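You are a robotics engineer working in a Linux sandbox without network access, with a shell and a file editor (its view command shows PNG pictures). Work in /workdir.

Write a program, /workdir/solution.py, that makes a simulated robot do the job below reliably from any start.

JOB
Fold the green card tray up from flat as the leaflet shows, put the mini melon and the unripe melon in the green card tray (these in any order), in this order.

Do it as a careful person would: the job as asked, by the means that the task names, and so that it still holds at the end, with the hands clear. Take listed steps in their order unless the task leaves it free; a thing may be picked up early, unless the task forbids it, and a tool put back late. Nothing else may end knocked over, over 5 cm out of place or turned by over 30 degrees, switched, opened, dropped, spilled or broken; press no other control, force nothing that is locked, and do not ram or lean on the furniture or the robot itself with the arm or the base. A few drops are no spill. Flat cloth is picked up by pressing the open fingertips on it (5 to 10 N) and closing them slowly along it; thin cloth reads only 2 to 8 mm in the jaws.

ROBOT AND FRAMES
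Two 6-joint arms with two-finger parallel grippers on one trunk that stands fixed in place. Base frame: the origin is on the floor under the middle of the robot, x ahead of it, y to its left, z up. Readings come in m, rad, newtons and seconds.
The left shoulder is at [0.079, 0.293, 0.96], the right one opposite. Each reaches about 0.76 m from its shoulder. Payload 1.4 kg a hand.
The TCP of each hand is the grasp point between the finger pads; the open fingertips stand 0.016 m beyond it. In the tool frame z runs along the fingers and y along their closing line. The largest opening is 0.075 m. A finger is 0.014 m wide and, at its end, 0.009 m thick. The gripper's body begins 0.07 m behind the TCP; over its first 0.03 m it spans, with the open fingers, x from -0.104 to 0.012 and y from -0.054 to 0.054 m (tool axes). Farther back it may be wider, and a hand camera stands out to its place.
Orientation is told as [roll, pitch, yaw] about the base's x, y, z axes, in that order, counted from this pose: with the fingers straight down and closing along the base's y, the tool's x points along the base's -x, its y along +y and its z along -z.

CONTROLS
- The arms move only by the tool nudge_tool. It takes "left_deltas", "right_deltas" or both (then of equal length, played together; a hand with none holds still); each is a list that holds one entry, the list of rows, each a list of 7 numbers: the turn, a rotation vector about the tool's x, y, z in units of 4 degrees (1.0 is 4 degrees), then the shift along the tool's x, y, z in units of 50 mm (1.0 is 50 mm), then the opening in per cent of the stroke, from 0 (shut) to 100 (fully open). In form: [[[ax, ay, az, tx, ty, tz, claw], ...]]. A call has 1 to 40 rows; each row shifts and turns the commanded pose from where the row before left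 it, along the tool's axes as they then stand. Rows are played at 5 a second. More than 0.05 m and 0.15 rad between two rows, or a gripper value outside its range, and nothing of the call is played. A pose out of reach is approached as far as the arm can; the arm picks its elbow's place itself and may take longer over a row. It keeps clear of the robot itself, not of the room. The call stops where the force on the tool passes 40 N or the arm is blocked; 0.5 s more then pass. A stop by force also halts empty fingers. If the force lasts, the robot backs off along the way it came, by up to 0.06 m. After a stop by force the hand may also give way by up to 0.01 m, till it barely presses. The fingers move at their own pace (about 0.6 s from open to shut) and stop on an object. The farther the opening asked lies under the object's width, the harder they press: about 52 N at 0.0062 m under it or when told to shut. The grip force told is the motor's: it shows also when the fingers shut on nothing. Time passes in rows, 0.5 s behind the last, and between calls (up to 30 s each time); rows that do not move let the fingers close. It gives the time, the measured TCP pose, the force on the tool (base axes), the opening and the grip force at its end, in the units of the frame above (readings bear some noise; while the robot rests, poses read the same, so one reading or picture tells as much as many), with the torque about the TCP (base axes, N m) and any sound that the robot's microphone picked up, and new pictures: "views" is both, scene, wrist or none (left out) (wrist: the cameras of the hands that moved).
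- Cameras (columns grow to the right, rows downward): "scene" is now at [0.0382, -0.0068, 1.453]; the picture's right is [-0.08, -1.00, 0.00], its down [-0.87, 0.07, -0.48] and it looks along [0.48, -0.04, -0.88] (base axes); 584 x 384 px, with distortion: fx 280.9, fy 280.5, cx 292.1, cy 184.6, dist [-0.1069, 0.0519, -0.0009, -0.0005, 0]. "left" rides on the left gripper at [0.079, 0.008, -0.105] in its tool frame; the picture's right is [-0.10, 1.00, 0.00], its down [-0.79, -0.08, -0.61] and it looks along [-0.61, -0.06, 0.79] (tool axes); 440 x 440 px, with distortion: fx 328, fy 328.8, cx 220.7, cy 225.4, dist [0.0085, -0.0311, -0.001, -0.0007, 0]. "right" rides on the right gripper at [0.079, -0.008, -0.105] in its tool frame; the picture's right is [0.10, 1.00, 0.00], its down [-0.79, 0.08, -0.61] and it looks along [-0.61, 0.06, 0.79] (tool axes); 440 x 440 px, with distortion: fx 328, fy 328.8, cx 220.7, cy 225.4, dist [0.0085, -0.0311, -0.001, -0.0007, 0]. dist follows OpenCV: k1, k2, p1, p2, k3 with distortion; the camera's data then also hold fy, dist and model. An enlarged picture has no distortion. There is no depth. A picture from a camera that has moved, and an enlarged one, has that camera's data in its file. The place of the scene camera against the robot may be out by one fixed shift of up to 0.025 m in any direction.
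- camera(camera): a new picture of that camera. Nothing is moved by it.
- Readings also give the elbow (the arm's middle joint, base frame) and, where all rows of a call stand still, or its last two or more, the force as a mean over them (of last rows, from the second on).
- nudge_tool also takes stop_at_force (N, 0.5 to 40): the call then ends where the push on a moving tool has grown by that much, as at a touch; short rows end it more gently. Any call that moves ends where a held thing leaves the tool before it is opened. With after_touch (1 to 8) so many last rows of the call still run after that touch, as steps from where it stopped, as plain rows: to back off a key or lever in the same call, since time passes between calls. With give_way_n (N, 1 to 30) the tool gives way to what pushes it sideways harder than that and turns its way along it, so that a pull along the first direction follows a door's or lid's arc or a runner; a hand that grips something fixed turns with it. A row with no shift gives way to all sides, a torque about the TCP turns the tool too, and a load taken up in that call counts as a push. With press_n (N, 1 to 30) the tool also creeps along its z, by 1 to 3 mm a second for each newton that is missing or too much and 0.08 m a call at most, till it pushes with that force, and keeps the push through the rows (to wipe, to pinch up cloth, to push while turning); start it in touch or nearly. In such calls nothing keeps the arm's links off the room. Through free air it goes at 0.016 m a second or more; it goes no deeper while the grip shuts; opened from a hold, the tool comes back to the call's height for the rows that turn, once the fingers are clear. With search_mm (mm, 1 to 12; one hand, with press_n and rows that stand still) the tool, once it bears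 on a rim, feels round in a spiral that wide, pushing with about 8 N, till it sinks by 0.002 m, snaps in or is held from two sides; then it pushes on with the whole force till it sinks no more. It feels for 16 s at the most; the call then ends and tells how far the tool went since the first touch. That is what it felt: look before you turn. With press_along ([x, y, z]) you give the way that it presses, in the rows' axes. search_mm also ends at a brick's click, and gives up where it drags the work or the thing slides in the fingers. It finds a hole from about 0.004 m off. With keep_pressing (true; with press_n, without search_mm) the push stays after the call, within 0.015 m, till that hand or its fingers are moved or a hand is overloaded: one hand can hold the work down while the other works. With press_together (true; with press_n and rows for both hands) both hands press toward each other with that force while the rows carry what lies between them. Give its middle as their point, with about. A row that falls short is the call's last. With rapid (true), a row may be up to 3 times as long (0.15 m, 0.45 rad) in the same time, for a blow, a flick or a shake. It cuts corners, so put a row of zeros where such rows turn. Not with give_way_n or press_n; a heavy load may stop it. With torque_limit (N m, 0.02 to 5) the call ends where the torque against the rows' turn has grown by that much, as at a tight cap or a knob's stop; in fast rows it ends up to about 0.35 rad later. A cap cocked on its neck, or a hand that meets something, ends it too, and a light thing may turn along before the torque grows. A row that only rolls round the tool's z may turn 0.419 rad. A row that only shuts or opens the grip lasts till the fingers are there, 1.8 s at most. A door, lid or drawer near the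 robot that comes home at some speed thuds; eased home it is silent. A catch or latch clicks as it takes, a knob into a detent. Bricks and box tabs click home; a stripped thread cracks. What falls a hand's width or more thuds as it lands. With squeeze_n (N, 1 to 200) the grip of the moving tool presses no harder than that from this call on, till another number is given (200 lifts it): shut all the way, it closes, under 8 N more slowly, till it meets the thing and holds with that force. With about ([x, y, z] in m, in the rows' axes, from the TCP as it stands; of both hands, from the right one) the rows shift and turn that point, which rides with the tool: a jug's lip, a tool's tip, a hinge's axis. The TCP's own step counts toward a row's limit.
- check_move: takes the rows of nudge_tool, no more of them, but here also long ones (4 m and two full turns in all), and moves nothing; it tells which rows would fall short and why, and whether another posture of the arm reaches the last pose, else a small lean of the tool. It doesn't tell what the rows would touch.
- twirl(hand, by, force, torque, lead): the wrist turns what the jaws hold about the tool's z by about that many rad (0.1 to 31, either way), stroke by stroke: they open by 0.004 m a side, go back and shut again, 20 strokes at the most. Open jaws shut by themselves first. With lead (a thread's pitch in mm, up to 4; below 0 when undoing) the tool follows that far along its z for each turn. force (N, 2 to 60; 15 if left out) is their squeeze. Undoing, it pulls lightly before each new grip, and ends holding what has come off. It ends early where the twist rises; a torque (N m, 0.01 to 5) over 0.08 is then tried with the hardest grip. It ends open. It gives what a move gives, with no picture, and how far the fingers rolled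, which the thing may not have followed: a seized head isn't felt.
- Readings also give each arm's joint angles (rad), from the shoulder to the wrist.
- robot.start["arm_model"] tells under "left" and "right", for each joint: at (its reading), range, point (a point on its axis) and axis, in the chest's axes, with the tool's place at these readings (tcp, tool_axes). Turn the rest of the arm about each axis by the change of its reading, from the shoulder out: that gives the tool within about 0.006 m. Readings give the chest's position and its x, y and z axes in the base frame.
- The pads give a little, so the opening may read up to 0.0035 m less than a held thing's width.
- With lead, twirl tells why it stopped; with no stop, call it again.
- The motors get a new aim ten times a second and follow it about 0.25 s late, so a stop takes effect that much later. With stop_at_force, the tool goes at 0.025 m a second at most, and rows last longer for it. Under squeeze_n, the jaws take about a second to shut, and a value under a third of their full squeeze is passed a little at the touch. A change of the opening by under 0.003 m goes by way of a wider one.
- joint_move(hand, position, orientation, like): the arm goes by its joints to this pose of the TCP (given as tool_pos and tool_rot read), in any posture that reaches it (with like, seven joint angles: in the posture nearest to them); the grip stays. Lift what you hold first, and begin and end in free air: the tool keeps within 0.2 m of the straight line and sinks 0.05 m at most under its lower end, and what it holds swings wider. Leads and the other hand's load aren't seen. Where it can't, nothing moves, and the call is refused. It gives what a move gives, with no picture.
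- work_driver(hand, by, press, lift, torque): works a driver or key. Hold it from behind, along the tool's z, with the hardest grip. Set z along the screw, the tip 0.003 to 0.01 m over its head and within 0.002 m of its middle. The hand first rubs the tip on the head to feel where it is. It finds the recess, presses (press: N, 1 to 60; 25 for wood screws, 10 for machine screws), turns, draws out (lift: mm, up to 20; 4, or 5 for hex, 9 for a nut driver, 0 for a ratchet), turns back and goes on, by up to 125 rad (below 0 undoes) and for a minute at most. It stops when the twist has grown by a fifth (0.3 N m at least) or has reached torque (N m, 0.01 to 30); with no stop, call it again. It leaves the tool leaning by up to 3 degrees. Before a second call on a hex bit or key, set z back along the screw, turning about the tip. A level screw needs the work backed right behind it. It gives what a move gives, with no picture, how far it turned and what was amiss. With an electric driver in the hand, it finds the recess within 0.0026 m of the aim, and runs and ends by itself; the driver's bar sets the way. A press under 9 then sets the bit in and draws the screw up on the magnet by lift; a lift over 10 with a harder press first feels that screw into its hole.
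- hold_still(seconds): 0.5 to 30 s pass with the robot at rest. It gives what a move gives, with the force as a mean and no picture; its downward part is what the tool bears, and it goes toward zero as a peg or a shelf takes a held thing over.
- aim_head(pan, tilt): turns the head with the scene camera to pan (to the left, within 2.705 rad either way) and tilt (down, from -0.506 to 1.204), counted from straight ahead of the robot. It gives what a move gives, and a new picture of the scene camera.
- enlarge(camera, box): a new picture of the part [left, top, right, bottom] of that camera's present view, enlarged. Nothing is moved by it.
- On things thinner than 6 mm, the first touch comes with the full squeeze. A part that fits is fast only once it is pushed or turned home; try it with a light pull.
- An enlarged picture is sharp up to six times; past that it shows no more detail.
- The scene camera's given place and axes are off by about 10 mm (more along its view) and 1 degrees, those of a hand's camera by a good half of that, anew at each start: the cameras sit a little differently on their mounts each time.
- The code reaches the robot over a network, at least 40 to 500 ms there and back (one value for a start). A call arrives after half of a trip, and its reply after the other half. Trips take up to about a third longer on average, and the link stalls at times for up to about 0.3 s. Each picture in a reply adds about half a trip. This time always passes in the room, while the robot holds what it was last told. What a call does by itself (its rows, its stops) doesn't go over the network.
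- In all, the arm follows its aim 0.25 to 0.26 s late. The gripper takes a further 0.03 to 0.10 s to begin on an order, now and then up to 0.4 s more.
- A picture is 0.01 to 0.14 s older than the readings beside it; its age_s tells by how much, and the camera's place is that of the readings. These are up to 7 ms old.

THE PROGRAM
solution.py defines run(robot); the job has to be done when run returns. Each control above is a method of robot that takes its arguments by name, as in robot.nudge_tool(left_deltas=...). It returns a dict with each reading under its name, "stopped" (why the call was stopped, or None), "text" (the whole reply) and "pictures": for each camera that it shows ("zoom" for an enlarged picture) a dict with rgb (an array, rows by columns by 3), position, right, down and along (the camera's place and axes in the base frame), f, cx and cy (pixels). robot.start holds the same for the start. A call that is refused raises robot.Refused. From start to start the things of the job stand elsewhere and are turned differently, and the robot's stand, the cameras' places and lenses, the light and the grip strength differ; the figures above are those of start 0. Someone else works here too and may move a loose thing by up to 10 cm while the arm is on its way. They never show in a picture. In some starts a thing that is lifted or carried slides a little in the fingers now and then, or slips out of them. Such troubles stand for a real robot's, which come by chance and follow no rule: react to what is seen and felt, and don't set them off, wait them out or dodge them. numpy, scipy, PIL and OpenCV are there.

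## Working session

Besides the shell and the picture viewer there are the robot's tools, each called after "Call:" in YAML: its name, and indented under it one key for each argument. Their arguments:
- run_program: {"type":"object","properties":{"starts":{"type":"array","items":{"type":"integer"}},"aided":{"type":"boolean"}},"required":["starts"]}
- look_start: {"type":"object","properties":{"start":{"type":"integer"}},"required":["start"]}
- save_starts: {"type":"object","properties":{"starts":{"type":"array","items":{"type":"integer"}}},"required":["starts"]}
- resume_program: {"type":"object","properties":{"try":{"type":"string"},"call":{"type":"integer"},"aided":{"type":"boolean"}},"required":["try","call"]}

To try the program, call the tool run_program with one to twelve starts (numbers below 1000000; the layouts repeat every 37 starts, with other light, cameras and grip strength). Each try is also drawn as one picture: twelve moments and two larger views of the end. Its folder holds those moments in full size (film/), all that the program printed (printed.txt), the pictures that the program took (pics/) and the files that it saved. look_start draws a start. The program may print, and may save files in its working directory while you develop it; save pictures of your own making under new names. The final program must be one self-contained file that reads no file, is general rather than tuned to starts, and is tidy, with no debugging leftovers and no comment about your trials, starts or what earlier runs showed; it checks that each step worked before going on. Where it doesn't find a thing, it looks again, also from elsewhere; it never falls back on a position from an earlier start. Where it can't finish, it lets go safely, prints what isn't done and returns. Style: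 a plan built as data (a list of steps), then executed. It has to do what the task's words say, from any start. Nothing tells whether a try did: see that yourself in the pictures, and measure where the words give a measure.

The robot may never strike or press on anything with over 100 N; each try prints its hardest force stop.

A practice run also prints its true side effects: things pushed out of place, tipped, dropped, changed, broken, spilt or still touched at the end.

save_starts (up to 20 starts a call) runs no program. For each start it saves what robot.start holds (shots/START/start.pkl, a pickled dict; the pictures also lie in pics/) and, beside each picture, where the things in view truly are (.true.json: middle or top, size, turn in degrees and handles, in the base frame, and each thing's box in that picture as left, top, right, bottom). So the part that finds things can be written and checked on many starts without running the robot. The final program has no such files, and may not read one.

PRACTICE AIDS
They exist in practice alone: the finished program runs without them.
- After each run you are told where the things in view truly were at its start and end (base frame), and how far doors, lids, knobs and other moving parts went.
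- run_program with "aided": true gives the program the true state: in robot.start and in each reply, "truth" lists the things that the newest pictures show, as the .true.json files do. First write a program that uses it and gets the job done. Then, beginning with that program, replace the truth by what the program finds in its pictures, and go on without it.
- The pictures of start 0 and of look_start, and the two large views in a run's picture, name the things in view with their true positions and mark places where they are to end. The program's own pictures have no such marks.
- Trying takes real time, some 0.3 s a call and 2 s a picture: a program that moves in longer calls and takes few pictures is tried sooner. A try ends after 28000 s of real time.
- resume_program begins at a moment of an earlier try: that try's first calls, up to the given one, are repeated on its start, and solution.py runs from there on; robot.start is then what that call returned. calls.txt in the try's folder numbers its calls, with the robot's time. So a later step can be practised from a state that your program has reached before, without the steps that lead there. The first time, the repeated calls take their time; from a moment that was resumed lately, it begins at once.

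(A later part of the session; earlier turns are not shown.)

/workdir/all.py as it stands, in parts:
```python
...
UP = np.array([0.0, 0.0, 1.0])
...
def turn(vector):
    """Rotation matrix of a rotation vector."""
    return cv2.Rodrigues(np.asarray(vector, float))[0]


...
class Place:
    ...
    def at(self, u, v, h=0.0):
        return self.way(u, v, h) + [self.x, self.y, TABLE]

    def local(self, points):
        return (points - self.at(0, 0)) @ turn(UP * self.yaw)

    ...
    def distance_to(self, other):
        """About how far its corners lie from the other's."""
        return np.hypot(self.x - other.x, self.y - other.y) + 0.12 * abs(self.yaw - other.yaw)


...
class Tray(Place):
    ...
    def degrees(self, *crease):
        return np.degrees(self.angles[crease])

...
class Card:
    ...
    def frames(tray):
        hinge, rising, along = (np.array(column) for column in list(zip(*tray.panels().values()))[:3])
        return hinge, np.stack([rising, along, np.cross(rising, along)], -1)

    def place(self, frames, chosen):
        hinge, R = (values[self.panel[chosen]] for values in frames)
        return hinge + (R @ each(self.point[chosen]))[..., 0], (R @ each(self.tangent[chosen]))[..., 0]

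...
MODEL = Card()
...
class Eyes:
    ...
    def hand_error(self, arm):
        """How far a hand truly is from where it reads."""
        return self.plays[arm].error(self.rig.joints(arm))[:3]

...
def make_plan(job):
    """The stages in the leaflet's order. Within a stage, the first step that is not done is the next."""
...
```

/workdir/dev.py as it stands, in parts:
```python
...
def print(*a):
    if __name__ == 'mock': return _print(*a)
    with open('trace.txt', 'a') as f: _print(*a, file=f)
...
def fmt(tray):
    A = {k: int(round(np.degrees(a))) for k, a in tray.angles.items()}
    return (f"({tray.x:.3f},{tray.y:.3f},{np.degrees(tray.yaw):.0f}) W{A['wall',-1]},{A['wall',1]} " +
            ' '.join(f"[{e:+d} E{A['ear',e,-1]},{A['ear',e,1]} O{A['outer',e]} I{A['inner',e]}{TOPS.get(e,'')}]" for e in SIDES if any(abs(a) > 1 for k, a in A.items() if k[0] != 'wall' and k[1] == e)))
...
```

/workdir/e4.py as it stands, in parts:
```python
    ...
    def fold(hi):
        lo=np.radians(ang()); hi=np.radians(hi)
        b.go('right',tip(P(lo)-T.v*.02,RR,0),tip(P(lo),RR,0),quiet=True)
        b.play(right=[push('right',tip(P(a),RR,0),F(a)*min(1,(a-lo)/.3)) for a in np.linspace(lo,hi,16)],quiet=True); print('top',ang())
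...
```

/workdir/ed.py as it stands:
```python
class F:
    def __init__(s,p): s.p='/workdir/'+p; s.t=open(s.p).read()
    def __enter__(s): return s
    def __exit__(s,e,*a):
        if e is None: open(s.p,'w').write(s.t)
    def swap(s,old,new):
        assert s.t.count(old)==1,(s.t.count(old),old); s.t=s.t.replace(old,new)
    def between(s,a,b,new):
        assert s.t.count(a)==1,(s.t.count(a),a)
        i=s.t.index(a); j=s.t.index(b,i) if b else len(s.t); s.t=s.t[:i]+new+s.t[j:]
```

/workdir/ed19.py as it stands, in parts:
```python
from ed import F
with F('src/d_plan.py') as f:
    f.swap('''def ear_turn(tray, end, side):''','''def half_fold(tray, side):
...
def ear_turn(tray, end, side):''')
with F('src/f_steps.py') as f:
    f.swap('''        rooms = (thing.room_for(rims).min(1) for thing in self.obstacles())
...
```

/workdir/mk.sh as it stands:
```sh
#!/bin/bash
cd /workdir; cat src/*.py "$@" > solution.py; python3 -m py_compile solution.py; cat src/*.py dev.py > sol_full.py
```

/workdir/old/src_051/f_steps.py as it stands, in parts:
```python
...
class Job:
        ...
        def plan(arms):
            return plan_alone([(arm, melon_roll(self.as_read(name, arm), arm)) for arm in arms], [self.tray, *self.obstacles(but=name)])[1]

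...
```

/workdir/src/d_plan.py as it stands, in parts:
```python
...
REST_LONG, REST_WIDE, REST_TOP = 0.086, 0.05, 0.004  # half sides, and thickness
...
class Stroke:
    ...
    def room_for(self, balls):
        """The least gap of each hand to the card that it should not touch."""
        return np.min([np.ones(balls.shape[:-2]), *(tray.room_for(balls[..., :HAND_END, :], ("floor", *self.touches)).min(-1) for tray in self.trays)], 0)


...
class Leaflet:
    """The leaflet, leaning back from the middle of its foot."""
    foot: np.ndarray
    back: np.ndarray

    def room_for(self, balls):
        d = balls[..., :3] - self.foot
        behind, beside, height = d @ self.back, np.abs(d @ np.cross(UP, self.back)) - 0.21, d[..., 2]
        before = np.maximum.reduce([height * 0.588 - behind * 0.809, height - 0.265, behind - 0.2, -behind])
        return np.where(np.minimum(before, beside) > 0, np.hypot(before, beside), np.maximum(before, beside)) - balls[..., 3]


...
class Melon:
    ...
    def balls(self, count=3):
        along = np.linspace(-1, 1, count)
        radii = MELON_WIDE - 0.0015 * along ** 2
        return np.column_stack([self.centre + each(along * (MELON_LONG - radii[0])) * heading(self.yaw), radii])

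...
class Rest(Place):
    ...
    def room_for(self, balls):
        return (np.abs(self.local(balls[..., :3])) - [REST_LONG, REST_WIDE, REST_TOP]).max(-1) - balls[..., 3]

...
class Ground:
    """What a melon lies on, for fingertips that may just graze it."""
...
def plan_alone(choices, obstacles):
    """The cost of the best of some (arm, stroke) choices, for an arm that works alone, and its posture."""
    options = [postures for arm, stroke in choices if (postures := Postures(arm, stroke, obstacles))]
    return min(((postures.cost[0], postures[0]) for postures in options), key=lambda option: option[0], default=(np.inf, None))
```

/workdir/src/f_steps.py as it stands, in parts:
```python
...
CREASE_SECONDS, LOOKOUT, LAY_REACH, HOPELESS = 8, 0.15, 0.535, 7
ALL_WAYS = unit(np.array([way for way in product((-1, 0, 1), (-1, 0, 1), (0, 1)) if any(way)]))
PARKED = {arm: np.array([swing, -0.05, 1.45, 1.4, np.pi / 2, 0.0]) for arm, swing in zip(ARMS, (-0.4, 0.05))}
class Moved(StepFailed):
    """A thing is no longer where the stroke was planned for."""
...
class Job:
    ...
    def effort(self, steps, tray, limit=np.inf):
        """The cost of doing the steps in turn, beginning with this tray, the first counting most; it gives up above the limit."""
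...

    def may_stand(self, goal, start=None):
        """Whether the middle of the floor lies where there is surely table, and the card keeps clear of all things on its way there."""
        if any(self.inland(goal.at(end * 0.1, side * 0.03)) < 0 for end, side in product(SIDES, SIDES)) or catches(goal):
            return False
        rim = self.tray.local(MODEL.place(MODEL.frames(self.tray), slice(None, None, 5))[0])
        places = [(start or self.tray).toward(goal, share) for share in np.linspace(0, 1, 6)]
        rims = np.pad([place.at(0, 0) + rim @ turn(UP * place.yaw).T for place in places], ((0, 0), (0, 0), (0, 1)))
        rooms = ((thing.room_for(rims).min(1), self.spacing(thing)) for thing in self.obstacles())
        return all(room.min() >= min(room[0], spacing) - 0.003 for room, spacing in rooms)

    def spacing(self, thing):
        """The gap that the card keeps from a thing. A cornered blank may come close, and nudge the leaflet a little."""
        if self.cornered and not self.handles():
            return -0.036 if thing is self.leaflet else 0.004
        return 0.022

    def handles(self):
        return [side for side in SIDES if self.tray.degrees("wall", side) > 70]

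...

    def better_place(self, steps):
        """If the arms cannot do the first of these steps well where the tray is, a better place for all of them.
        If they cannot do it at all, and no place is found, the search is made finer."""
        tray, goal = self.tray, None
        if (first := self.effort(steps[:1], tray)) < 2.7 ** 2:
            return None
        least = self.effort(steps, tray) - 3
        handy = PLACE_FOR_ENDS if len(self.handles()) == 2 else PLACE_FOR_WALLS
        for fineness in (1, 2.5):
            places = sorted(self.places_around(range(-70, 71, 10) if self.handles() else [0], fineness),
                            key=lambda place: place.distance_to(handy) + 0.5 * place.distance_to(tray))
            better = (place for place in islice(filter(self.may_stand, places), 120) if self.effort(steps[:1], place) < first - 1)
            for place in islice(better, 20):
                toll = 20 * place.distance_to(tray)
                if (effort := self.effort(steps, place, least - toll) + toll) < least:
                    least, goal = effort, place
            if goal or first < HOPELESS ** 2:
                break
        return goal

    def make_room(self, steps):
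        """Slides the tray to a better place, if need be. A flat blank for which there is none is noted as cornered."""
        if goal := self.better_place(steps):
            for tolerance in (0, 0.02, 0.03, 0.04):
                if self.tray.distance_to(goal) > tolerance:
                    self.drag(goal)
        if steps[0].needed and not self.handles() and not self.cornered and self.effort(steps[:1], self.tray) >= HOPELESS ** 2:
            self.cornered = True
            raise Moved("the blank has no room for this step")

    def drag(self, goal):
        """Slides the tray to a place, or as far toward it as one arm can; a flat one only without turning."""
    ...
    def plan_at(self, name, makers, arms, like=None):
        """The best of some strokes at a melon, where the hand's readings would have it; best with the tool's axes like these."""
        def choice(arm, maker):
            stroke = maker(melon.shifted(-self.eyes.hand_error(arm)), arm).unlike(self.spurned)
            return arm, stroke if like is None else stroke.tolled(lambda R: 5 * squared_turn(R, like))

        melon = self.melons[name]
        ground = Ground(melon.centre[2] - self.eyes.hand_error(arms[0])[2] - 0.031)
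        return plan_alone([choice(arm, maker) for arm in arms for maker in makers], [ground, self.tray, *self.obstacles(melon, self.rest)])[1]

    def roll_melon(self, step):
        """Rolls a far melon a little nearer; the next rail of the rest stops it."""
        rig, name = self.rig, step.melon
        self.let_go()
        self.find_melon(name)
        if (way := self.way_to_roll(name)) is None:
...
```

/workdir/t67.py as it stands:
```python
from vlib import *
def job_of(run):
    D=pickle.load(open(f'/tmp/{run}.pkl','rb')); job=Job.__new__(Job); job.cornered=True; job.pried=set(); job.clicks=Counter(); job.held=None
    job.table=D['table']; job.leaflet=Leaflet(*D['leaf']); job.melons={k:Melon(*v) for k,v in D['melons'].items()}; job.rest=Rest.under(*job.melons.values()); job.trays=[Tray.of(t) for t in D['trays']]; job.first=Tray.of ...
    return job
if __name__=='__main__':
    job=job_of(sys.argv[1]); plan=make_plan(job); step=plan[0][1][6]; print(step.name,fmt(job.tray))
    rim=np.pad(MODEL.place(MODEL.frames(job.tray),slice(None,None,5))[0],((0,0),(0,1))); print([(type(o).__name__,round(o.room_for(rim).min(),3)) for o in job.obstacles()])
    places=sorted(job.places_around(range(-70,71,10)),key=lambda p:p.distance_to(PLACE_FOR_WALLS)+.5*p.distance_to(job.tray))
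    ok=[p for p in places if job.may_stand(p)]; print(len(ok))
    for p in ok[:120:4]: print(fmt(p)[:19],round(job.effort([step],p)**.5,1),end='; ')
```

```bash
cd /workdir; python3 - <<'E'
from ed import F
with F('src/f_steps.py') as f:
    f.swap('''    def may_stand(self, goal, start=None):
        """Whether the middle of the floor lies where there is surely table, and the card keeps clear of all things on its way there."""''',
'''    def may_stand(self, goal, start=None, spacing=SPACINGS[0]):
        """Whether the middle of the floor lies where there is surely table, and the card keeps this gap to all things on its way there."""''')
    f.swap('''        rooms = ((thing.room_for(rims).min(1), self.spacing(thing)) for thing in self.obstacles())
        return all(room.min() >= min(room[0], spacing) - 0.003 for room, spacing in rooms)

    def spacing(self, thing):
        """The gap that the card keeps from a thing. A cornered blank may come close, and nudge the leaflet a little."""
        if self.cornered and not self.handles():
            return -0.036 if thing is self.leaflet else 0.004
        return 0.022
''','''        rooms = ((thing.room_for(rims).min(1), max(spacing, LEAST_SPACING[type(thing)])) for thing in self.obstacles())
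        return all(room.min() >= min(room[0], least) - 0.003 for room, least in rooms)
''')
    f.swap('''    def better_place(self, steps):''','''    def better_place(self, steps, spacing):''')
    f.swap('''            better = (place for place in islice(filter(self.may_stand, places), 120) if self.effort(steps[:1], place) < first - 1)
''','''            allowed = (place for place in places if self.may_stand(place, spacing=spacing))
            better = (place for place in islice(allowed, 120) if self.effort(steps[:1], place) < first - 1)
''')
    f.swap('''        """Slides the tray to a better place, if need be. A flat blank for which there is none is noted as cornered."""
        if goal := self.better_place(steps):
            for tolerance in (0, 0.02, 0.03, 0.04):
                if self.tray.distance_to(goal) > tolerance:
                    self.drag(goal)
        if steps[0].needed and not self.handles() and not self.cornered and self.effort(steps[:1], self.tray) >= HOPELESS ** 2:
            self.cornered = True
            raise Moved("the blank has no room for this step")
''','''        """Slides the tray to a better place, if need be. Where a step cannot be done otherwise, a flat blank is first noted
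        as cornered, so that it is made narrower; then the card may come ever closer to the things about it."""
        for spacing in SPACINGS:
            if (goal := self.better_place(steps, spacing)) or not steps[0].needed or self.effort(steps[:1], self.tray) < HOPELESS ** 2:
                break
            if not self.cornered and not self.handles():
                self.cornered = True
                raise Moved("the blank has no room for this step")
        for tolerance in (0, 0.02, 0.03, 0.04):
            if goal and self.tray.distance_to(goal) > tolerance:
                self.drag(goal)
''')
    f.swap('''ALL_WAYS =''','''SPACINGS = (0.022, 0.004, -0.012, -0.036)  # between the card and other things; below zero they are nudged a little
LEAST_SPACING = {Melon: 0.004, Rest: -0.012, Leaflet: -0.036}
ALL_WAYS =''')
    f.swap('''        melon = self.melons[name]
        ground = Ground(melon.centre[2] - self.eyes.hand_error(arms[0])[2] - 0.031)
        return plan_alone([choice(arm, maker) for arm in arms for maker in makers], [ground, self.tray, *self.obstacles(melon, self.rest)])[1]
''','''        melon = self.melons[name]
        ground = Ground(melon.centre[2] - self.eyes.hand_error(arms[0])[2] - 0.031)
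        for give in (0.0, 0.014):
            self.leaflet = self.leaflet and replace(self.leaflet, give=give)
            obstacles = [ground, self.tray, *self.obstacles(melon, self.rest)]
            if posture := plan_alone([choice(arm, maker) for arm in arms for maker in makers], obstacles)[1]:
                return posture
        return None
''')
    f.swap('''        """The best of some strokes at a melon, where the hand's readings would have it; best with the tool's axes like these."""''',
'''        """The best of some strokes at a melon, where the hand's readings would have it; best with the tool's axes like these.
        If there is none, the arm may pass closer to the leaflet."""''')
with F('src/d_plan.py') as f:
    f.swap('''    """The leaflet, leaning back from the middle of its foot."""
    foot: np.ndarray
    back: np.ndarray
''','''    """The leaflet, leaning back from the middle of its foot; give is taken off the margin that is kept from it."""
    foot: np.ndarray
    back: np.ndarray
    give: float = 0.0
''')
    f.swap('''np.maximum(before, beside)) - balls[..., 3]''','''np.maximum(before, beside)) - balls[..., 3] + self.give''')
    f.swap('''        return (np.abs(self.local(balls[..., :3])) - [REST_LONG, REST_WIDE, REST_TOP]).max(-1) - balls[..., 3]''',
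'''        gaps = np.abs(self.local(balls[..., :3])) - [REST_LONG, REST_WIDE, REST_TOP]
        return np.where(gaps[..., 2] > 0, gaps.max(-1), gaps[..., :2].max(-1)) - balls[..., 3]''')
E
./mk.sh dev.py
cat > t70.py <<'E'
from t67 import *
import time
job=job_of(sys.argv[1]); plan=make_plan(job); S=plan[0][1]; later=[s for _,st in plan[1:] for s in st]
def show(T):
    job.tray=T; job.pried={('wall',1)}|({('wall',-1)} if T.degrees('wall',-1)>15 else set())
    pend=lambda steps:[s for s in steps if not s.done(job)]
    step,*ahead=pend(S)+pend(later[:-7])*bool(job.handles()); steps=[step, *(fold for fold in ahead if fold.stroke and (fold.needed or fold.swings))]
    t=time.time()
    for sp in SPACINGS:
        if g:=job.better_place(steps,sp): break
    rim = T.local(MODEL.place(MODEL.frames(T), slice(None, None, 5))[0])
    r=g and np.pad(g.at(0,0)+rim@turn(UP*g.yaw).T,((0,0),(0,1)))
    print(step.name,fmt(T)[:26],'->',sp,g and (fmt(g)[:19],round(job.effort([step],g)**.5,1),round(job.leaflet.room_for(r).min(),3),round(job.rest.room_for(r).min(),3)),f'{time.time()-t:.0f}s')
show([t for t in job.trays if t.degrees('wall',1)>40][0])
show([t for t in job.trays if 15<t.degrees('wall',-1)<40][0])
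show(job.trays[-1]); show(replace(job.trays[-1],x=.375,y=.19))
E
python3 t70.py 059_start309;python3 t70.py 058_start198 | head -2
```

```text
lift the near long wall (0.308,0.145,-58) W2,45 [- -> -0.012 ('(0.368,0.175,-58) W', np.float64(1.7), np.float64(0.003), np.float64(-0.005)) 6s
fold the near long wall (0.360,0.201,-46) W22,46 [ -> -0.012 ('(0.390,0.201,-46) W', np.float64(4.1), np.float64(-0.011), np.float64(-0.001)) 5s
fold the far long wall (0.380,0.226,-46) W87,50 [ -> 0.004 ('(0.320,0.106,-76) W', np.float64(3.9), np.float64(0.019), np.float64(0.052)) 36s
fold the far long wall (0.375,0.190,-46) W87,50 [ -> 0.022 ('(0.315,0.130,-76) W', np.float64(4.3), np.float64(0.007), np.float64(0.059)) 9s
lift the near long wall (0.306,0.145,-57) W2,45  -> -0.012 ('(0.366,0.157,-57) W', np.float64(1.5), np.float64(-0.008), np.float64(-0.01)) 7s
fold the near long wall (0.358,0.202,-47) W21,46 [ -> -0.012 ('(0.382,0.166,-47) W', np.float64(3.0), np.float64(0.004), np.float64(-0.014)) 12s
```

```bash
cd /workdir; (timeout 500 python3 mock.py 13 > m13.txt 2>&1 &  timeout 500 python3 mock.py 14 > m14.txt 2>&1; wait); grep -E "==|Troub|Stop|Error|Trace" m13.txt | cut -c1-90 | head -50; echo; grep -E "==|Troub|Stop|Error|Trace" m14.txt | cut -c1-90 | tail -14
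```

```text
(no output)
```

```bash
cd /workdir; cut -c1-200 m13.txt | head -30; echo; cut -c1-200 m14.txt | tail; tail -30 mock.py
```

```text
13 (0.297,0.147,-58)  758s cpu 143 costs 2 1 2 3 5 1 3 1 3 0 0 1 1 1 1 to (0.267,0.057,-58) W ; to (0.357,0.177,-58) W ; to (0.327,0.147,-68) W ; to (0.357,0.027,-88) W

14 (0.303,0.242,-56)  794s cpu 111 costs 2 2 2 4 2 3 1 3 1 0 1 0 0 1 to (0.393,0.122,-56) W ; to (0.393,0.092,-76) W ; to (0.363,0.122,-76) W ; MOCK roll u 700.0 ; MOCK roll u 723.0 ; MOCK roll u 745.
        def fake_table(views, tray):
            tabs = pickle.load(open('/workdir/tabs.pkl', 'rb')); N = robot.N % 37
            if N in tabs: return tabs[N]
            if N == 26: return tabs[6]
            n = heading(np.pi/4); h = tabs[21][:, 0]
            return np.float32(h + n[:2] * min((tray.corners() @ n).min() + .01 - (h @ n[:2]).min(), .01))[:, None]
        G['find_table'] = fake_table
        G['find_melons'] = lambda *a: {k: (m, 1) for k, m in s.true.items() if not (s.held and s.held.name == k)}
    def note(s, tag, arm):
        if tag == 'rolled': k = s.step.melon; s.true[k] = s.true[k].shifted(s.way_to_roll(k) * .034); print('MOCK roll', s.step.name[9], s.rig.reply['clock'] // 1)
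        if tag == 'pressed': s.rig.clicks += 2
        if tag.startswith('laid'): s.true[s.held.name] = Melon(s.rig.pose(arm).p + s.rig.pose(arm).R @ s.held.offset + UP * .014, np.arctan2(*s.rig.pose(arm).R[1::-1, 0]))
        DevJob.note(s, tag, arm)
    def begin(s, step): s.step = step; DevJob.begin(s, step)
    def get_set(s, step):
        stroke = step.stroke(s.tray); s.costs.append(plan_hold(step.hold(s.tray, stroke.trays), stroke, s.obstacles())[0]); return DevJob.get_set(s, step)
    costs = []
G['JOB'] = MockJob; G['pushing'] = lambda arm, pose, force: pose
def one(N):
    R = Robot(N); out = io.StringIO(); t0 = time.process_time(); MockJob.costs = []
    with contextlib.redirect_stdout(out):
        try: G['run'](R)
        except Exception: import traceback; print('Trouble', traceback.format_exc()[-700:].replace('\n', '\nTrouble '))
    text = out.getvalue(); t = tray_from_truth(R.things)
    if '-v' not in sys.argv: text = ' ; '.join(dict.fromkeys(l.replace('Trouble in trying to', '!')[:150].split('drag ')[-1] for l in text.split('\n') if any(w in l for w in ('Trouble', 'Stopped', 'MOCK', 'drag'))))
    return f"{N} {fmt(t)[:18]} {R.clock:.0f}s cpu {time.process_time()-t0:.0f} costs {' '.join(f'{c:.0f}' for c in MockJob.costs)} {text}"
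if __name__ == '__main__':
    from multiprocessing import Pool
    Ns = [int(a) for a in sys.argv[1:] if a[0] != '-'] or range(37)
    for line in Pool(2).imap(one, Ns): print(line, flush=True)
```

Call:
run_program:
  starts: [304,309,310,88]

```text
start 304: the program ran to its end; ended at 1319 s after 693 calls; force stops 2, the hardest at 40 N; side effects: none; picture: runs/060_start304/film.png
truly, at the start (base frame, m): green card tray middle [0.504, 0.197, 0.741], turned -97.0 degrees; mini melon middle [0.491, -0.254, 0.772], turned -174.0 degrees; green card tray inside top [0.508, 0.197, 0.743], turned -97.0 degrees; unripe melon middle [0.499, -0.353, 0.772], turned 6.0 degrees; green card tray right inner wall middle [0.475, -0.025, 0.741], turned to 0.0 degrees (shut 90.0, open 0.0); green card tray right front ear middle [0.386, 0.06, 0.741], turned to 0.0 degrees (shut 90.0, open 0.0); green card tray right wall top middle [0.48, 0.009, 0.741], turned to 0.0 degrees (shut 90.0, open 0.0); green card tray front wall middle [0.404, 0.21, 0.741], turned to 0.0 degrees (shut 90.0, open 0.0); green card tray right outer wall middle [0.484, 0.043, 0.741], turned to 0.0 degrees (shut 90.0, open 0.0); melon rest middle [0.495, -0.304, 0.744], turned -174.0 degrees; green card tray left front ear middle [0.425, 0.36, 0.741], turned to 0.0 degrees (shut 90.0, open 0.0); green card tray right back ear middle [0.583, 0.035, 0.741], turned to 0.0 degrees (shut 90.0, open 0.0); green card tray left outer wall middle [0.524, 0.351, 0.741], turned to 0.0 degrees (shut 90.0, open 0.0); green card tray back wall middle [0.604, 0.184, 0.741], turned to 0.0 degrees (shut 90.0, open 0.0); green card tray left wall top middle [0.528, 0.385, 0.741], turned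 to 0.0 degrees (shut 90.0, open 0.0); green card tray left inner wall middle [0.533, 0.42, 0.741], turned to 0.0 degrees (shut 90.0, open 0.0)
truly, at the end (base frame, m): green card tray middle [0.473, 0.023, 0.741], turned -100.0 degrees; mini melon middle [0.466, -0.037, 0.77], turned -101.0 degrees; green card tray inside top [0.477, 0.023, 0.743], turned -100.0 degrees; unripe melon middle [0.484, 0.061, 0.77], turned 37.0 degrees; green card tray right wall top middle [0.452, -0.095, 0.804], turned to 92.9 degrees (shut 90.0, open 0.0); melon rest middle [0.495, -0.304, 0.744], turned -174.0 degrees; green card tray right front ear middle [0.416, -0.089, 0.771], turned to 89.6 degrees (shut 90.0, open 0.0); green card tray right outer wall middle [0.452, -0.098, 0.773], turned to 89.6 degrees (shut 90.0, open 0.0); green card tray right inner wall middle [0.453, -0.091, 0.773], turned to 86.5 degrees (shut 90.0, open 0.0); green card tray left wall top middle [0.493, 0.142, 0.804], turned to 90.8 degrees (shut 90.0, open 0.0); green card tray left outer wall middle [0.494, 0.145, 0.773], turned to 89.6 degrees (shut 90.0, open 0.0); green card tray left inner wall middle [0.493, 0.138, 0.773], turned to 88.6 degrees (shut 90.0, open 0.0)
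truly, parts that move: green card tray right inner wall turns from 90 (shut) to 0 (open) degrees: 0 at the start, -0.4 to 109.6 on the way, 86.5 at the end; green card tray right front ear turns from 90 (shut) to 0 (open) degrees: 0 at the start, -55.4 to 163.4 on the way, 89.6 at the end; green card tray right wall top turns from 90 (shut) to 0 (open) degrees: 0 at the start, -0.8 to 98.6 on the way, 92.9 at the end; green card tray front wall turns from 90 (shut) to 0 (open) degrees: 0 at the start, 0 to 154 on the way, 91.2 at the end; green card tray right outer wall turns from 90 (shut) to 0 (open) degrees: 0 at the start, 0 to 90.5 on the way, 89.6 at the end; green card tray left front ear turns from 90 (shut) to 0 (open) degrees: 0 at the start, -55.4 to 164.4 on the way, 89.6 at the end; green card tray right back ear turns from 90 (shut) to 0 (open) degrees: 0 at the start, -51.4 to 154.2 on the way, 89.6 at the end; green card tray left outer wall turns from 90 (shut) to 0 (open) degrees: 0 at the start, 0 to 90.5 on the way, 89.6 at the end

start 309: the program ran to its end; ended at 1236 s after 633 calls; force stops 6, the hardest at 45 N; side effects: none; picture: runs/060_start309/film.png
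truly, at the start (base frame, m): green card tray middle [0.297, 0.147, 0.741], turned -58.0 degrees; mini melon middle [0.548, -0.157, 0.772], turned -2.0 degrees; green card tray inside top [0.301, 0.149, 0.743], turned -58.0 degrees; unripe melon middle [0.553, -0.058, 0.772], turned 178.0 degrees; green card tray back wall middle [0.382, 0.201, 0.741], turned to 0.0 degrees (shut 90.0, open 0.0); green card tray front wall middle [0.212, 0.093, 0.741], turned to 0.0 degrees (shut 90.0, open 0.0); green card tray left outer wall middle [0.214, 0.278, 0.741], turned to 0.0 degrees (shut 90.0, open 0.0); leaflet middle [0.479, 0.338, 0.873], turned -45.0 degrees; green card tray left back ear middle [0.3, 0.328, 0.741], turned to 0.0 degrees (shut 90.0, open 0.0); green card tray left wall top middle [0.196, 0.308, 0.741], turned to 0.0 degrees (shut 90.0, open 0.0); green card tray right outer wall middle [0.38, 0.016, 0.741], turned to 0.0 degrees (shut 90.0, open 0.0); green card tray left inner wall middle [0.177, 0.337, 0.741], turned to 0.0 degrees (shut 90.0, open 0.0); green card tray right back ear middle [0.462, 0.073, 0.741], turned to 0.0 degrees (shut 90.0, open 0.0); green card tray right front ear middle [0.294, -0.034, 0.741], turned to 0.0 degrees (shut 90.0, open 0.0); green card tray right wall top middle [0.399, -0.013, 0.741], turned to 0.0 degrees (shut 90.0, open 0.0); green card tray right inner wall middle [0.417, -0.042, 0.741], turned to 0.0 degrees (shut 90.0, open 0.0)
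truly, at the end (base frame, m): green card tray middle [0.341, 0.041, 0.741], turned -83.0 degrees; mini melon middle [0.551, -0.157, 0.772], turned -5.0 degrees; green card tray inside top [0.345, 0.041, 0.743], turned -83.0 degrees; unripe melon middle [0.559, -0.058, 0.772], turned 176.0 degrees; green card tray right inner wall middle [0.359, -0.105, 0.824], turned to 64.6 degrees (shut 90.0, open 0.0); leaflet middle [0.501, 0.349, 0.873], turned -51.0 degrees; green card tray right wall top middle [0.361, -0.121, 0.795], turned to 6.0 degrees (shut 90.0, open 0.0); green card tray right outer wall middle [0.358, -0.101, 0.767], turned to 53.2 degrees (shut 90.0, open 0.0); green card tray right front ear middle [0.308, -0.08, 0.779], turned to 98.3 degrees (shut 90.0, open 0.0); green card tray left inner wall middle [0.313, 0.263, 0.742], turned to 0.0 degrees (shut 90.0, open 0.0); green card tray right back ear middle [0.396, -0.07, 0.775], turned to 95.9 degrees (shut 90.0, open 0.0); green card tray left wall top middle [0.317, 0.229, 0.742], turned to 0.1 degrees (shut 90.0, open 0.0); green card tray left front ear middle [0.245, 0.181, 0.771], turned to -1.0 degrees (shut 90.0, open 0.0); green card tray left back ear middle [0.366, 0.163, 0.775], turned to 92.6 degrees (shut 90.0, open 0.0); green card tray left outer wall middle [0.321, 0.194, 0.742], turned to 0.0 degrees (shut 90.0, open 0.0); melon rest middle [0.556, -0.108, 0.744], turned -5.0 degrees
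truly, parts that move: green card tray back wall turns from 90 (shut) to 0 (open) degrees: 0 at the start, 0 to 147.6 on the way, 84.6 at the end; green card tray front wall turns from 90 (shut) to 0 (open) degrees: 0 at the start, 0 to 140.6 on the way, 74.5 at the end; green card tray left outer wall turns from 90 (shut) to 0 (open) degrees: 0 at the start, -0.1 to 0.2 on the way, 0 at the end; green card tray left back ear turns from 90 (shut) to 0 (open) degrees: 0 at the start, -30.2 to 157.2 on the way, 92.6 at the end; green card tray left wall top turns from 90 (shut) to 0 (open) degrees: 0 at the start, 0 to 0.3 on the way, 0.1 at the end; green card tray right outer wall turns from 90 (shut) to 0 (open) degrees: 0 at the start, 0 to 93 on the way, 53.2 at the end; green card tray left inner wall turns from 90 (shut) to 0 (open) degrees: 0 at the start, 0 to 0.2 on the way, 0 at the end; green card tray right back ear turns from 90 (shut) to 0 (open) degrees: 0 at the start, -30.2 to 161.7 on the way, 95.9 at the end

start 310: the program ran to its end; ended at 1352 s after 617 calls; force stops 0; side effects: none; picture: runs/060_start310/film.png
truly, at the start (base frame, m): green card tray middle [0.303, 0.242, 0.741], turned -56.0 degrees; mini melon middle [0.719, -0.007, 0.772], turned -29.0 degrees; green card tray inside top [0.306, 0.244, 0.743], turned -56.0 degrees; unripe melon middle [0.769, 0.079, 0.772], turned 151.0 degrees; green card tray left outer wall middle [0.216, 0.37, 0.741], turned to 0.0 degrees (shut 90.0, open 0.0); green card tray back wall middle [0.386, 0.299, 0.741], turned to 0.0 degrees (shut 90.0, open 0.0); green card tray front wall middle [0.22, 0.185, 0.741], turned to 0.0 degrees (shut 90.0, open 0.0);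 green card tray left back ear middle [0.3, 0.423, 0.741], turned to 0.0 degrees (shut 90.0, open 0.0); green card tray left wall top middle [0.196, 0.399, 0.741], turned to 0.0 degrees (shut 90.0, open 0.0); green card tray left inner wall middle [0.177, 0.427, 0.741], turned to 0.0 degrees (shut 90.0, open 0.0); green card tray right outer wall middle [0.391, 0.114, 0.741], turned to 0.0 degrees (shut 90.0, open 0.0); leaflet middle [0.539, 0.374, 0.873], turned -47.0 degrees; green card tray right back ear middle [0.47, 0.173, 0.741], turned to 0.0 degrees (shut 90.0, open 0.0); green card tray right front ear middle [0.306, 0.061, 0.741], turned to 0.0 degrees (shut 90.0, open 0.0); green card tray right wall top middle [0.41, 0.085, 0.741], turned to 0.0 degrees (shut 90.0, open 0.0); green card tray right inner wall middle [0.43, 0.057, 0.741], turned to 0.0 degrees (shut 90.0, open 0.0)
truly, at the end (base frame, m): green card tray middle [0.386, 0.087, 0.741], turned -85.0 degrees; mini melon middle [0.383, 0.16, 0.77], turned -77.0 degrees; green card tray inside top [0.39, 0.088, 0.743], turned -85.0 degrees; unripe melon middle [0.777, 0.04, 0.772], turned 169.0 degrees; green card tray left wall top middle [0.375, 0.207, 0.804], turned to 92.3 degrees (shut 90.0, open 0.0); leaflet middle [0.568, 0.385, 0.873], turned -41.0 degrees; green card tray left outer wall middle [0.375, 0.21, 0.773], turned to 89.6 degrees (shut 90.0, open 0.0); green card tray left inner wall middle [0.376, 0.203, 0.773], turned to 87.1 degrees (shut 90.0, open 0.0); green card tray right wall top middle [0.397, -0.032, 0.805], turned to 87.9 degrees (shut 90.0, open 0.0); green card tray right outer wall middle [0.397, -0.036, 0.773], turned to 89.6 degrees (shut 90.0, open 0.0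); green card tray right inner wall middle [0.397, -0.029, 0.774], turned to 91.5 degrees (shut 90.0, open 0.0)
truly, parts that move: green card tray left outer wall turns from 90 (shut) to 0 (open) degrees: 0 at the start, -0.1 to 90.4 on the way, 89.6 at the end; green card tray back wall turns from 90 (shut) to 0 (open) degrees: 0 at the start, 0 to 157.6 on the way, 91.1 at the end; green card tray front wall turns from 90 (shut) to 0 (open) degrees: 0 at the start, 0 to 150.1 on the way, 89.6 at the end; green card tray left back ear turns from 90 (shut) to 0 (open) degrees: 0 at the start, -67 to 155 on the way, 89.6 at the end; green card tray left wall top turns from 90 (shut) to 0 (open) degrees: 0 at the start, -0.8 to 98.7 on the way, 92.3 at the end; green card tray left inner wall turns from 90 (shut) to 0 (open) degrees: 0 at the start, -0.4 to 110.7 on the way, 87.1 at the end; green card tray right outer wall turns from 90 (shut) to 0 (open) degrees: 0 at the start, 0 to 90.5 on the way, 89.6 at the end; green card tray right back ear turns from 90 (shut) to 0 (open) degrees: 0 at the start, -67 to 159.1 on the way, 89.6 at the end

start 88: the program ran to its end; ended at 1327 s after 603 calls; force stops 1, the hardest at 40 N; side effects: none; picture: runs/060_start88/film.png
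truly, at the start (base frame, m): green card tray middle [0.303, 0.242, 0.741], turned -56.0 degrees; mini melon middle [0.719, -0.007, 0.772], turned -29.0 degrees; green card tray inside top [0.306, 0.244, 0.743], turned -56.0 degrees; unripe melon middle [0.769, 0.079, 0.772], turned 151.0 degrees; green card tray back wall middle [0.386, 0.299, 0.741], turned to 0.0 degrees (shut 90.0, open 0.0); leaflet middle [0.539, 0.374, 0.873], turned -47.0 degrees; green card tray left back ear middle [0.3, 0.423, 0.741], turned to 0.0 degrees (shut 90.0, open 0.0); green card tray front wall middle [0.22, 0.185, 0.741], turned to 0.0 degrees (shut 90.0, open 0.0); green card tray left outer wall middle [0.216, 0.37, 0.741], turned to 0.0 degrees (shut 90.0, open 0.0); green card tray right back ear middle [0.47, 0.173, 0.741], turned to 0.0 degrees (shut 90.0, open 0.0); green card tray right outer wall middle [0.391, 0.114, 0.741], turned to 0.0 degrees (shut 90.0, open 0.0); green card tray left wall top middle [0.196, 0.399, 0.741], turned to 0.0 degrees (shut 90.0, open 0.0); green card tray right wall top middle [0.41, 0.085, 0.741], turned to 0.0 degrees (shut 90.0, open 0.0); green card tray right front ear middle [0.306, 0.061, 0.741], turned to 0.0 degrees (shut 90.0, open 0.0); green card tray left inner wall middle [0.177, 0.427, 0.741], turned to 0.0 degrees (shut 90.0, open 0.0); green card tray right inner wall middle [0.43, 0.057, 0.741], turned to 0.0 degrees (shut 90.0, open 0.0)
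truly, at the end (base frame, m): green card tray middle [0.355, 0.089, 0.741], turned -89.0 degrees; mini melon middle [0.357, 0.016, 0.77], turned 90.0 degrees; green card tray inside top [0.359, 0.089, 0.743], turned -89.0 degrees; unripe melon middle [0.35, 0.136, 0.77], turned -142.0 degrees; green card tray left wall top middle [0.352, 0.209, 0.804], turned to 93.0 degrees (shut 90.0, open 0.0); green card tray left outer wall middle [0.352, 0.212, 0.773], turned to 89.6 degrees (shut 90.0, open 0.0); green card tray right wall top middle [0.358, -0.031, 0.805], turned to 89.1 degrees (shut 90.0, open 0.0); green card tray right outer wall middle [0.358, -0.035, 0.773], turned to 89.5 degrees (shut 90.0, open 0.0); green card tray right front ear middle [0.318, -0.032, 0.774], turned to 89.6 degrees (shut 90.0, open 0.0); leaflet middle [0.617, 0.37, 0.873], turned -49.0 degrees; green card tray right inner wall middle [0.358, -0.028, 0.774], turned to 90.3 degrees (shut 90.0, open 0.0)
truly, parts that move: green card tray back wall turns from 90 (shut) to 0 (open) degrees: 0 at the start, 0 to 148.8 on the way, 87.4 at the end; green card tray left back ear turns from 90 (shut) to 0 (open) degrees: 0 at the start, -35.6 to 160.4 on the way, 89.6 at the end; green card tray front wall turns from 90 (shut) to 0 (open) degrees: 0 at the start, 0 to 144.1 on the way, 86.2 at the end; green card tray left outer wall turns from 90 (shut) to 0 (open) degrees: 0 at the start, -0.1 to 90.5 on the way, 89.6 at the end; green card tray right back ear turns from 90 (shut) to 0 (open) degrees: 0 at the start, -35.6 to 154.3 on the way, 89.6 at the end; green card tray right outer wall turns from 90 (shut) to 0 (open) degrees: 0 at the start, 0 to 90.5 on the way, 89.5 at the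 end; green card tray left wall top turns from 90 (shut) to 0 (open) degrees: 0 at the start, -0.7 to 98.8 on the way, 93 at the end; green card tray right wall top turns from 90 (shut) to 0 (open) degrees: 0 at the start, 0 to 99.1 on the way, 89.1 at the end
```

```bash
cd /workdir; python3 st.py 060; python3 tr.py 060 310 "melon|roll the u|bring|nearer" | cut -c1-700 | tail -24; echo; python3 tr.py 060 88 "nearer|pick up" | cut -c1-700 | tail -12
```

```text
304 L8 1295s D(44,13,-98) liftfW!!(left hand was stopped: stopped i) liftfW!!(left hand was stopped: stopped i) liftfW swing!!(there is no room to turn blank) liftfW swing!!(there is no room to turn blank) liftfW swing!!(there is no room to turn blank) liftfW liftnW foldnW D(45,07,-72) foldfW nEL!!(left hand did not get down to it) nEL fEL nER D(45,08,-102) fER strfW liftR raiseR rollR[1p2c] liftL raiseL rollL[1p2c] slidetray D(46,01,-100) pickm laym picku layu 
309 L13 1159s liftfW~ halfraisefW,togainroom D(36,17,-58) D(36,17,-58) D(36,17,-58) liftnW foldnW D(33,05,-76) foldfW D(36,00,-84) nEL!!(left hand did not get down to it) nEL!!(free arm finds no posture for it) sqnEL!!(free arm finds no posture for it) sqnEL fEL nER fER strnW strnW strfW liftR D(35,04,-80) liftR liftR raiseR rollR!!(right hand was stopped: stopped ) rollR!!(right hand was stopped: stopped ) rollR[6p0c] rollR!!(right hand was stopped: stopped ) STOPPED
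310 L14 1337s liftfW D(36,15,-55) liftnW D(38,07,-55) foldnW D(35,07,-65) foldfW D(38,07,-83) nEL fEL nER fER strnW strfW liftR raiseR rollR[1p2c] liftL raiseL rollL[2p2c] pickm!!(fingers did not get round mini m) rollm pickm laym rollu rollu rollu rollu picku!!(left hand was stopped: stopped i) picku!!(no hand can reach unripe melon) picku!!(no hand can reach unripe melon) picku!!(no hand can reach unripe melon) picku!!(no hand can reach unripe melon) picku!!(no hand can reach unripe melon) STOPPED
88 L14 1286s D(39,12,-55) liftfW liftnW foldnW D(38,10,-75) foldfW D(38,08,-81) nEL fEL nER D(34,09,-88) fER strfW liftR raiseR rollR[1p2c] liftL raiseL rollL[2p2c] pickm laym rollu!!(left hand was stopped: stopped i) pickm~ pickm~ pickm~ pickm rollu rollu pickm~ pickm rollu picku layu 
#231 596s turn in near ear of right end; hold [-42 1] r at [164 -97 28] z(-.17,-.00) x-165; pushed r [86 -65 49] F[-1 5 -0] w.1; SEE r (.383,.079,-81) W76,86 [-1 E94,92 O-3 I4] [+1 E97,-37 O-3 I5]
#253 650s turn in far ear of right end; hold [-80 -1] r at [155 99 28] z(-.32,-.00) x-163; pushed r [84 51 52] F[3 -4 1] w.2; SEE r (.384,.081,-81) W76,81 [-1 E95,93 O-4 I5] [+1 E95,94 O-1 I6] ; SEE l (.384,.079,-81) W75,82 [-1 E95,93 O-4 I5] [+1 E97,95 O-2 I6]
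#282 718s straighten near W; hold [-38 1] r at [89 -85 50] z(-.19,.32) x4; pushed r [90 -76 58] F[-2 -4 6] w.0; SEE r (.383,.080,-81) W89,82 [-1 E95,93 O-4 I5] [+1 E94,96 O-4 I6]
#300 752s straighten far W; hold [-38 1] r at [93 77 46] z(-.37,.16) x-119; pushed r [93 75 47] F[-2 8 -1] w.0; SEE r (.383,.080,-81) W88,94 [-1 E95,93 O-3 I5] [+1 E97,95 O-3 I6]
#310 772s lift flap of right end; hold [-2 -1] r at [253 -1 -1] z(.10,-.00) x-90; at edge 6 dz -7 False r [255 1 -7] F[7 -0 -2] w.2; lifted r [215 0 85] F[3 -2 -0] w.2; SEE r (.383,.078,-81) W88,94 [-1 E94,92 O-3 I6] [+1 E98,96 O7 I1]
#338 816s raise outer wall of right end; hold [-81 1] r at [252 -2 -4] z(-.20,-.00) x-90; pushed r [106 -3 90] F[3 -2 4] w.0; SEE r (.384,.079,-81) W88,94 [-1 E94,92 O-3 I5] [+1 E94,95 O47 I16]
#364 866s roll inner wall of right end over; hold [-80 0] r at [196 -0 86] z(.00,.00) x-90; pushed r [106 0 27] F[-1 -0 4] w3.7; pinched r [114 -1 27] F[-4 2 4] w8.3; pressed r [114 -2 24] F[-2 3 15] w8.9; HEARD click, click; pressed r [115 -2 23] F[0 1 20] w9.0; pressed rim r [116 -3 59] F[1 0 26] w.0; SEE l (.389,.083,-84) W88,94 [-1 E93,91 O-3 I5] [+1 E94,94 O90 I180]
#391 921s lift flap of left end; hold [2 1] l at [-253 -3 -0] z(-.10,.00) x-90; at edge 4 dz -1 True l [-258 -2 -0] F[-6 2 3] w.3; lifted l [-220 -2 89] F[-4 3 0] w.3; SEE l (.389,.085,-84) W88,93 [-1 E94,91 O6 I1] [+1 E94,94 O90 I180]
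#413 957s raise outer wall of left end; hold [81 -1] l at [-253 -2 -2] z(.08,.20) x-89; pushed l [-103 -5 104] F[-2 -2 2] w.0; SEE l (.390,.084,-84) W88,93 [-1 E91,91 O36 I38] [+1 E94,94 O90 I180]
#437 1005s roll inner wall of left end over; hold [81 -1] l at [-196 -3 83] z(.00,.00) x-90; pushed l [-109 -5 27] F[-1 -0 6] w29.6; pinched l [-117 -4 27] F[2 3 1] w8.4; pressed l [-118 -5 25] F[0 1 23] w8.4; pinched l [-122 -3 26] F[1 -1 -0] w8.3; pressed l [-122 -4 21] F[-1 -1 11] w9.1; HEARD click, click; pressed l [-121 -4 15] F[-0 1 9] w9.6; pressed rim l [-115 -10 62] F[-0 1 26] w.1
#467 1065s pick up mini melon; melons m [.725 -.003 .771] u [.776 .083 .772]; grasp r 4/8 tilt 61 slope 32 cam -.7 skew 15; close [11 3 4] False; grasp r 10/0 tilt 61 slope 32 cam -.7 skew 19; stage 1 lag [3 -2 -3] now [3 2 -1] r [122 287 65] F[2 -8 2] w73.1; close [-2 -2 1] False; grasp r 10/0 tilt 61 slope 32 cam -.7 skew 17; stage 2 lag [1 1 -3] now [-2 -1 -1] r [118 308 51] F[3 -8 2] w73.1; close [-3 6 1] False; grasp r 4/8 tilt 60 slope 25 cam -.8 skew 9; stage 3 lag [0 -1 -2] now [13 -5 -0] r [112 334 49] F[2 -9 6] w73.0; !! fingers did not get round mini melon; aim l s.90W
#486 1097s roll mini melon nearer; melons m [.731 -.002 .771] u [.778 .085 .771]
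#487 1097s pick up mini melon; melons m [.731 -.002 .771] u [.778 .086 .771]; grasp l 8/15 tilt 60 slope 31 cam -.7 skew 10; close [14 -9 1] False; stage 1 lag [0 -1 -5] now [-1 1 -2] l [103 278 52] F[-5 -7 2] w74.8; close [-1 -0 3] False; stage 2 lag [-1 -1 -3] now [1 1 -0] l [112 299 40] F[-4 -6 3] w74.8; close [0 -1 1] False; stage 3 lag [-1 1 -2] now [1 -1 0] l [120 322 28] F[-4 -7 2] w74.8; gripped l [121 321 24] F[-5 -8 2] w53.5; risen l [120 319 91] F[2 4 -4] w53.5
#499 1126s lay mini melon in tray; laid -13 l [-72 -2 28] F[-1 -1 7] w53.4; melons m [.383 .165 .772] u [.778 .086 .771]
#519 1158s roll unripe melon nearer; melons m [.383 .165 .772] u [.779 .086 .771]; roll l 0/23 tilt 68 slope 65 cam .2 skew 25; close [9 -9 -1] False; roll l 0/24 tilt 76 slope 75 cam .1 skew 15; rolled l [77 382 58] F[1 -1 4] w.0; melons m [.383 .165 .773] u [.77 .053 .771]
#527 1185s roll unripe melon nearer; melons m [.384 .162 .772] u [.77 .053 .771]; roll l 0/29 tilt 72 slope 71 cam .1 skew 19; close [8 -17 -2] False; roll l 0/24 tilt 72 slope 72 cam .1 skew 16; SHORT call 531 3.3s for 25 rows; rolled l [36 373 168] F[-0 -1 -1] w.0; melons m [.383 .165 .772] u [.77 .053 .771]
#536 1214s roll unripe melon nearer; melons m [.383 .165 .772] u [.77 .053 .771]; roll l 0/29 tilt 72 slope 71 cam .1 skew 19; close [9 -16 -2] False; roll l 0/24 tilt 72 slope 72 cam .1 skew 16; SHORT call 540 3.3s for 25 rows; rolled l [36 375 171] F[3 4 -3] w.0; melons m [.383 .165 .772] u [.77 .053 .771]
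#545 1243s roll unripe melon nearer; melons m [.383 .165 .772] u [.77 .053 .771]; roll l 0/29 tilt 72 slope 71 cam .1 skew 19; close [8 -17 -2] False; roll l 0/24 tilt 72 slope 72 cam .1 skew 16; SHORT call 549 3.4s for 25 rows; rolled l [36 374 170] F[2 5 -2] w.0; melons m [.383 .165 .772] u [.77 .053 .771]
#554 1272s pick up unripe melon; melons m [.383 .165 .772] u [.77 .053 .771]; grasp l 12/22 tilt 61 slope 32 cam -.7 skew 37; close [8 3 2] False; stage 1 lag [3 4 -1] now [4 -2 -2] l [53 315 56] F[-3 -7 3] w75.1; close [1 1 1] False; stage 2 lag [-0 1 -2] now [-0 1 1] l [60 334 42] F[-3 -7 3] w75.1; close [2 2 1] False; stage 3 lag [0 1 -3] now [1 -0 -1] l [63 360 28] F[-4 -10 2] w75.1; gripped l [71 361 34] F[3 0 2] w45.7; STOP #565 stopped in row 4 (left hand): held thing left tool; commanded pose is now ; !! left hand was stopped: stopped in row 4 (left hand): held thing left tool; commanded pose is now measured one; aim l s.88W
#575 1305s pick up unripe melon; melons m [.383 .165 .772] u [.784 .045 .771]; !! no hand can reach unripe melon; aim l s.87W
#583 1313s pick up unripe melon; melons m [.383 .165 .772] u [.784 .045 .771]; !! no hand can reach unripe melon; aim l s.87W
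#591 1321s pick up unripe melon; melons m [.383 .165 .772] u [.784 .045 .771]; !! no hand can reach unripe melon; aim l s.88W
#599 1329s pick up unripe melon; melons m [.383 .165 .772] u [.784 .045 .771]; !! no hand can reach unripe melon; aim l s.88W
#607 1337s pick up unripe melon; melons m [.383 .165 .772] u [.784 .045 .771]; !! no hand can reach unripe melon; aim l s.87W; Stopped: could not pick up unripe melon Not done: put melons in tray.

#471 1023s roll unripe melon nearer; melons m [.397 -.027 .77 ] u [.772 .094 .771]; roll l 0/23 tilt 68 slope 65 cam .2 skew 25; STOP #473 row25 l 40N; !! left hand was stopped: row25 l 40N; aim l s.84W
#482 1039s pick up mini melon; melons m [.397 -.025 .77 ]; grasp r 10/0 tilt 33 slope 6 cam -.5 skew 39; MOVED mini melon is not where it was l [-320 -30 327] F[-0 0 1] w74.7
#487 1061s pick up mini melon; melons m [.397 -.026 .77 ]; grasp r 10/0 tilt 33 slope 6 cam -.5 skew 39; MOVED mini melon is not where it was l [-320 -31 327] F[1 1 -0] w74.7
#492 1082s pick up mini melon; melons m [.397 -.026 .77 ]; grasp r 10/0 tilt 33 slope 6 cam -.5 skew 39; MOVED mini melon is not where it was l [-320 -31 327] F[0 -1 0] w74.7
#497 1101s pick up mini melon; melons m [.374 -.007 .77 ]
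#499 1104s roll unripe melon nearer; melons m [.397 -.026 .77 ]; melons m [.359 .025 .78 ] u [.774 .091 .772]; roll l 0/23 tilt 68 slope 65 cam .2 skew 25; close [10 -7 0] False; rolled l [47 400 60] F[2 3 2] w.0; melons m [.372 -.006 .77 ]; melons m [.359 .022 .779] u [.756 .055 .773]
#521 1151s roll unripe melon nearer; melons m [.397 -.026 .77 ]; melons m [.359 .023 .779] u [.757 .054 .772]; roll l 0/33 tilt 68 slope 67 cam .1 skew 23; close [6 -7 4] False; roll l 0/30 tilt 68 slope 67 cam .1 skew 22; rolled l [97 398 56] F[-1 -1 3] w.0; melons m [.396 -.026 .77 ] u [.742 .037 .771]
#536 1189s pick up mini melon; melons m [.396 -.026 .77 ] u [.741 .038 .771]; grasp r 12/22 tilt 33 slope 6 cam .5 skew 12; MOVED mini melon is not where it was l [-321 -30 327] F[-1 1 0] w74.5
#540 1207s pick up mini melon; melons m [.375 -.007 .77 ] u [.741 .037 .771]
#542 1211s roll unripe melon nearer; melons m [.398 -.026 .77 ] u [.742 .037 .771]; roll l 0/33 tilt 64 slope 63 cam .1 skew 27; close [19 -21 -1] False; roll l 0/25 tilt 72 slope 72 cam .1 skew 18; rolled l [129 383 58] F[3 3 2] w.1; melons m [.398 -.026 .77 ]; melons m [.359 .022 .78 ] u [.727 .007 .773]
#557 1250s pick up unripe melon; melons m [.397 -.026 .77 ]; melons m [.358 .023 .78 ] u [.726 .008 .774]; grasp r 4/8 tilt 61 slope 32 cam -.7 skew 13; close [18 -5 1] False; grasp r 12/22 tilt 61 slope 32 cam -.7 skew 20; stage 1 lag [1 0 -1] now [1 -3 0] r [91 312 68] F[3 -6 1] w74.4; close [5 -1 0] False; grasp r 8/22 tilt 60 slope 25 cam -.8 skew 0; stage 2 lag [-0 -1 -3] now [-1 -1 -1] r [103 339 50] F[1 -3 2] w74.4; close [-11 5 1] False; grasp r 8/15 tilt 60 slope 25 cam -.8 skew 18; stage 3 lag [-0 -2 -2] now [2 0 1] r [91 360 40] F[5 -11 5] w74.4; gripped r [92 360 38] F[2 -5 1] w55.3; risen r [89 363 90] F[2 -4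 -2] w55.3
#575 1286s lay unripe melon in tray; laid 1 r [-56 -9 31] F[3 -2 6] w55.3; melons; melons m [.359 .022 .78 ] u [.355 .144 .774]
```

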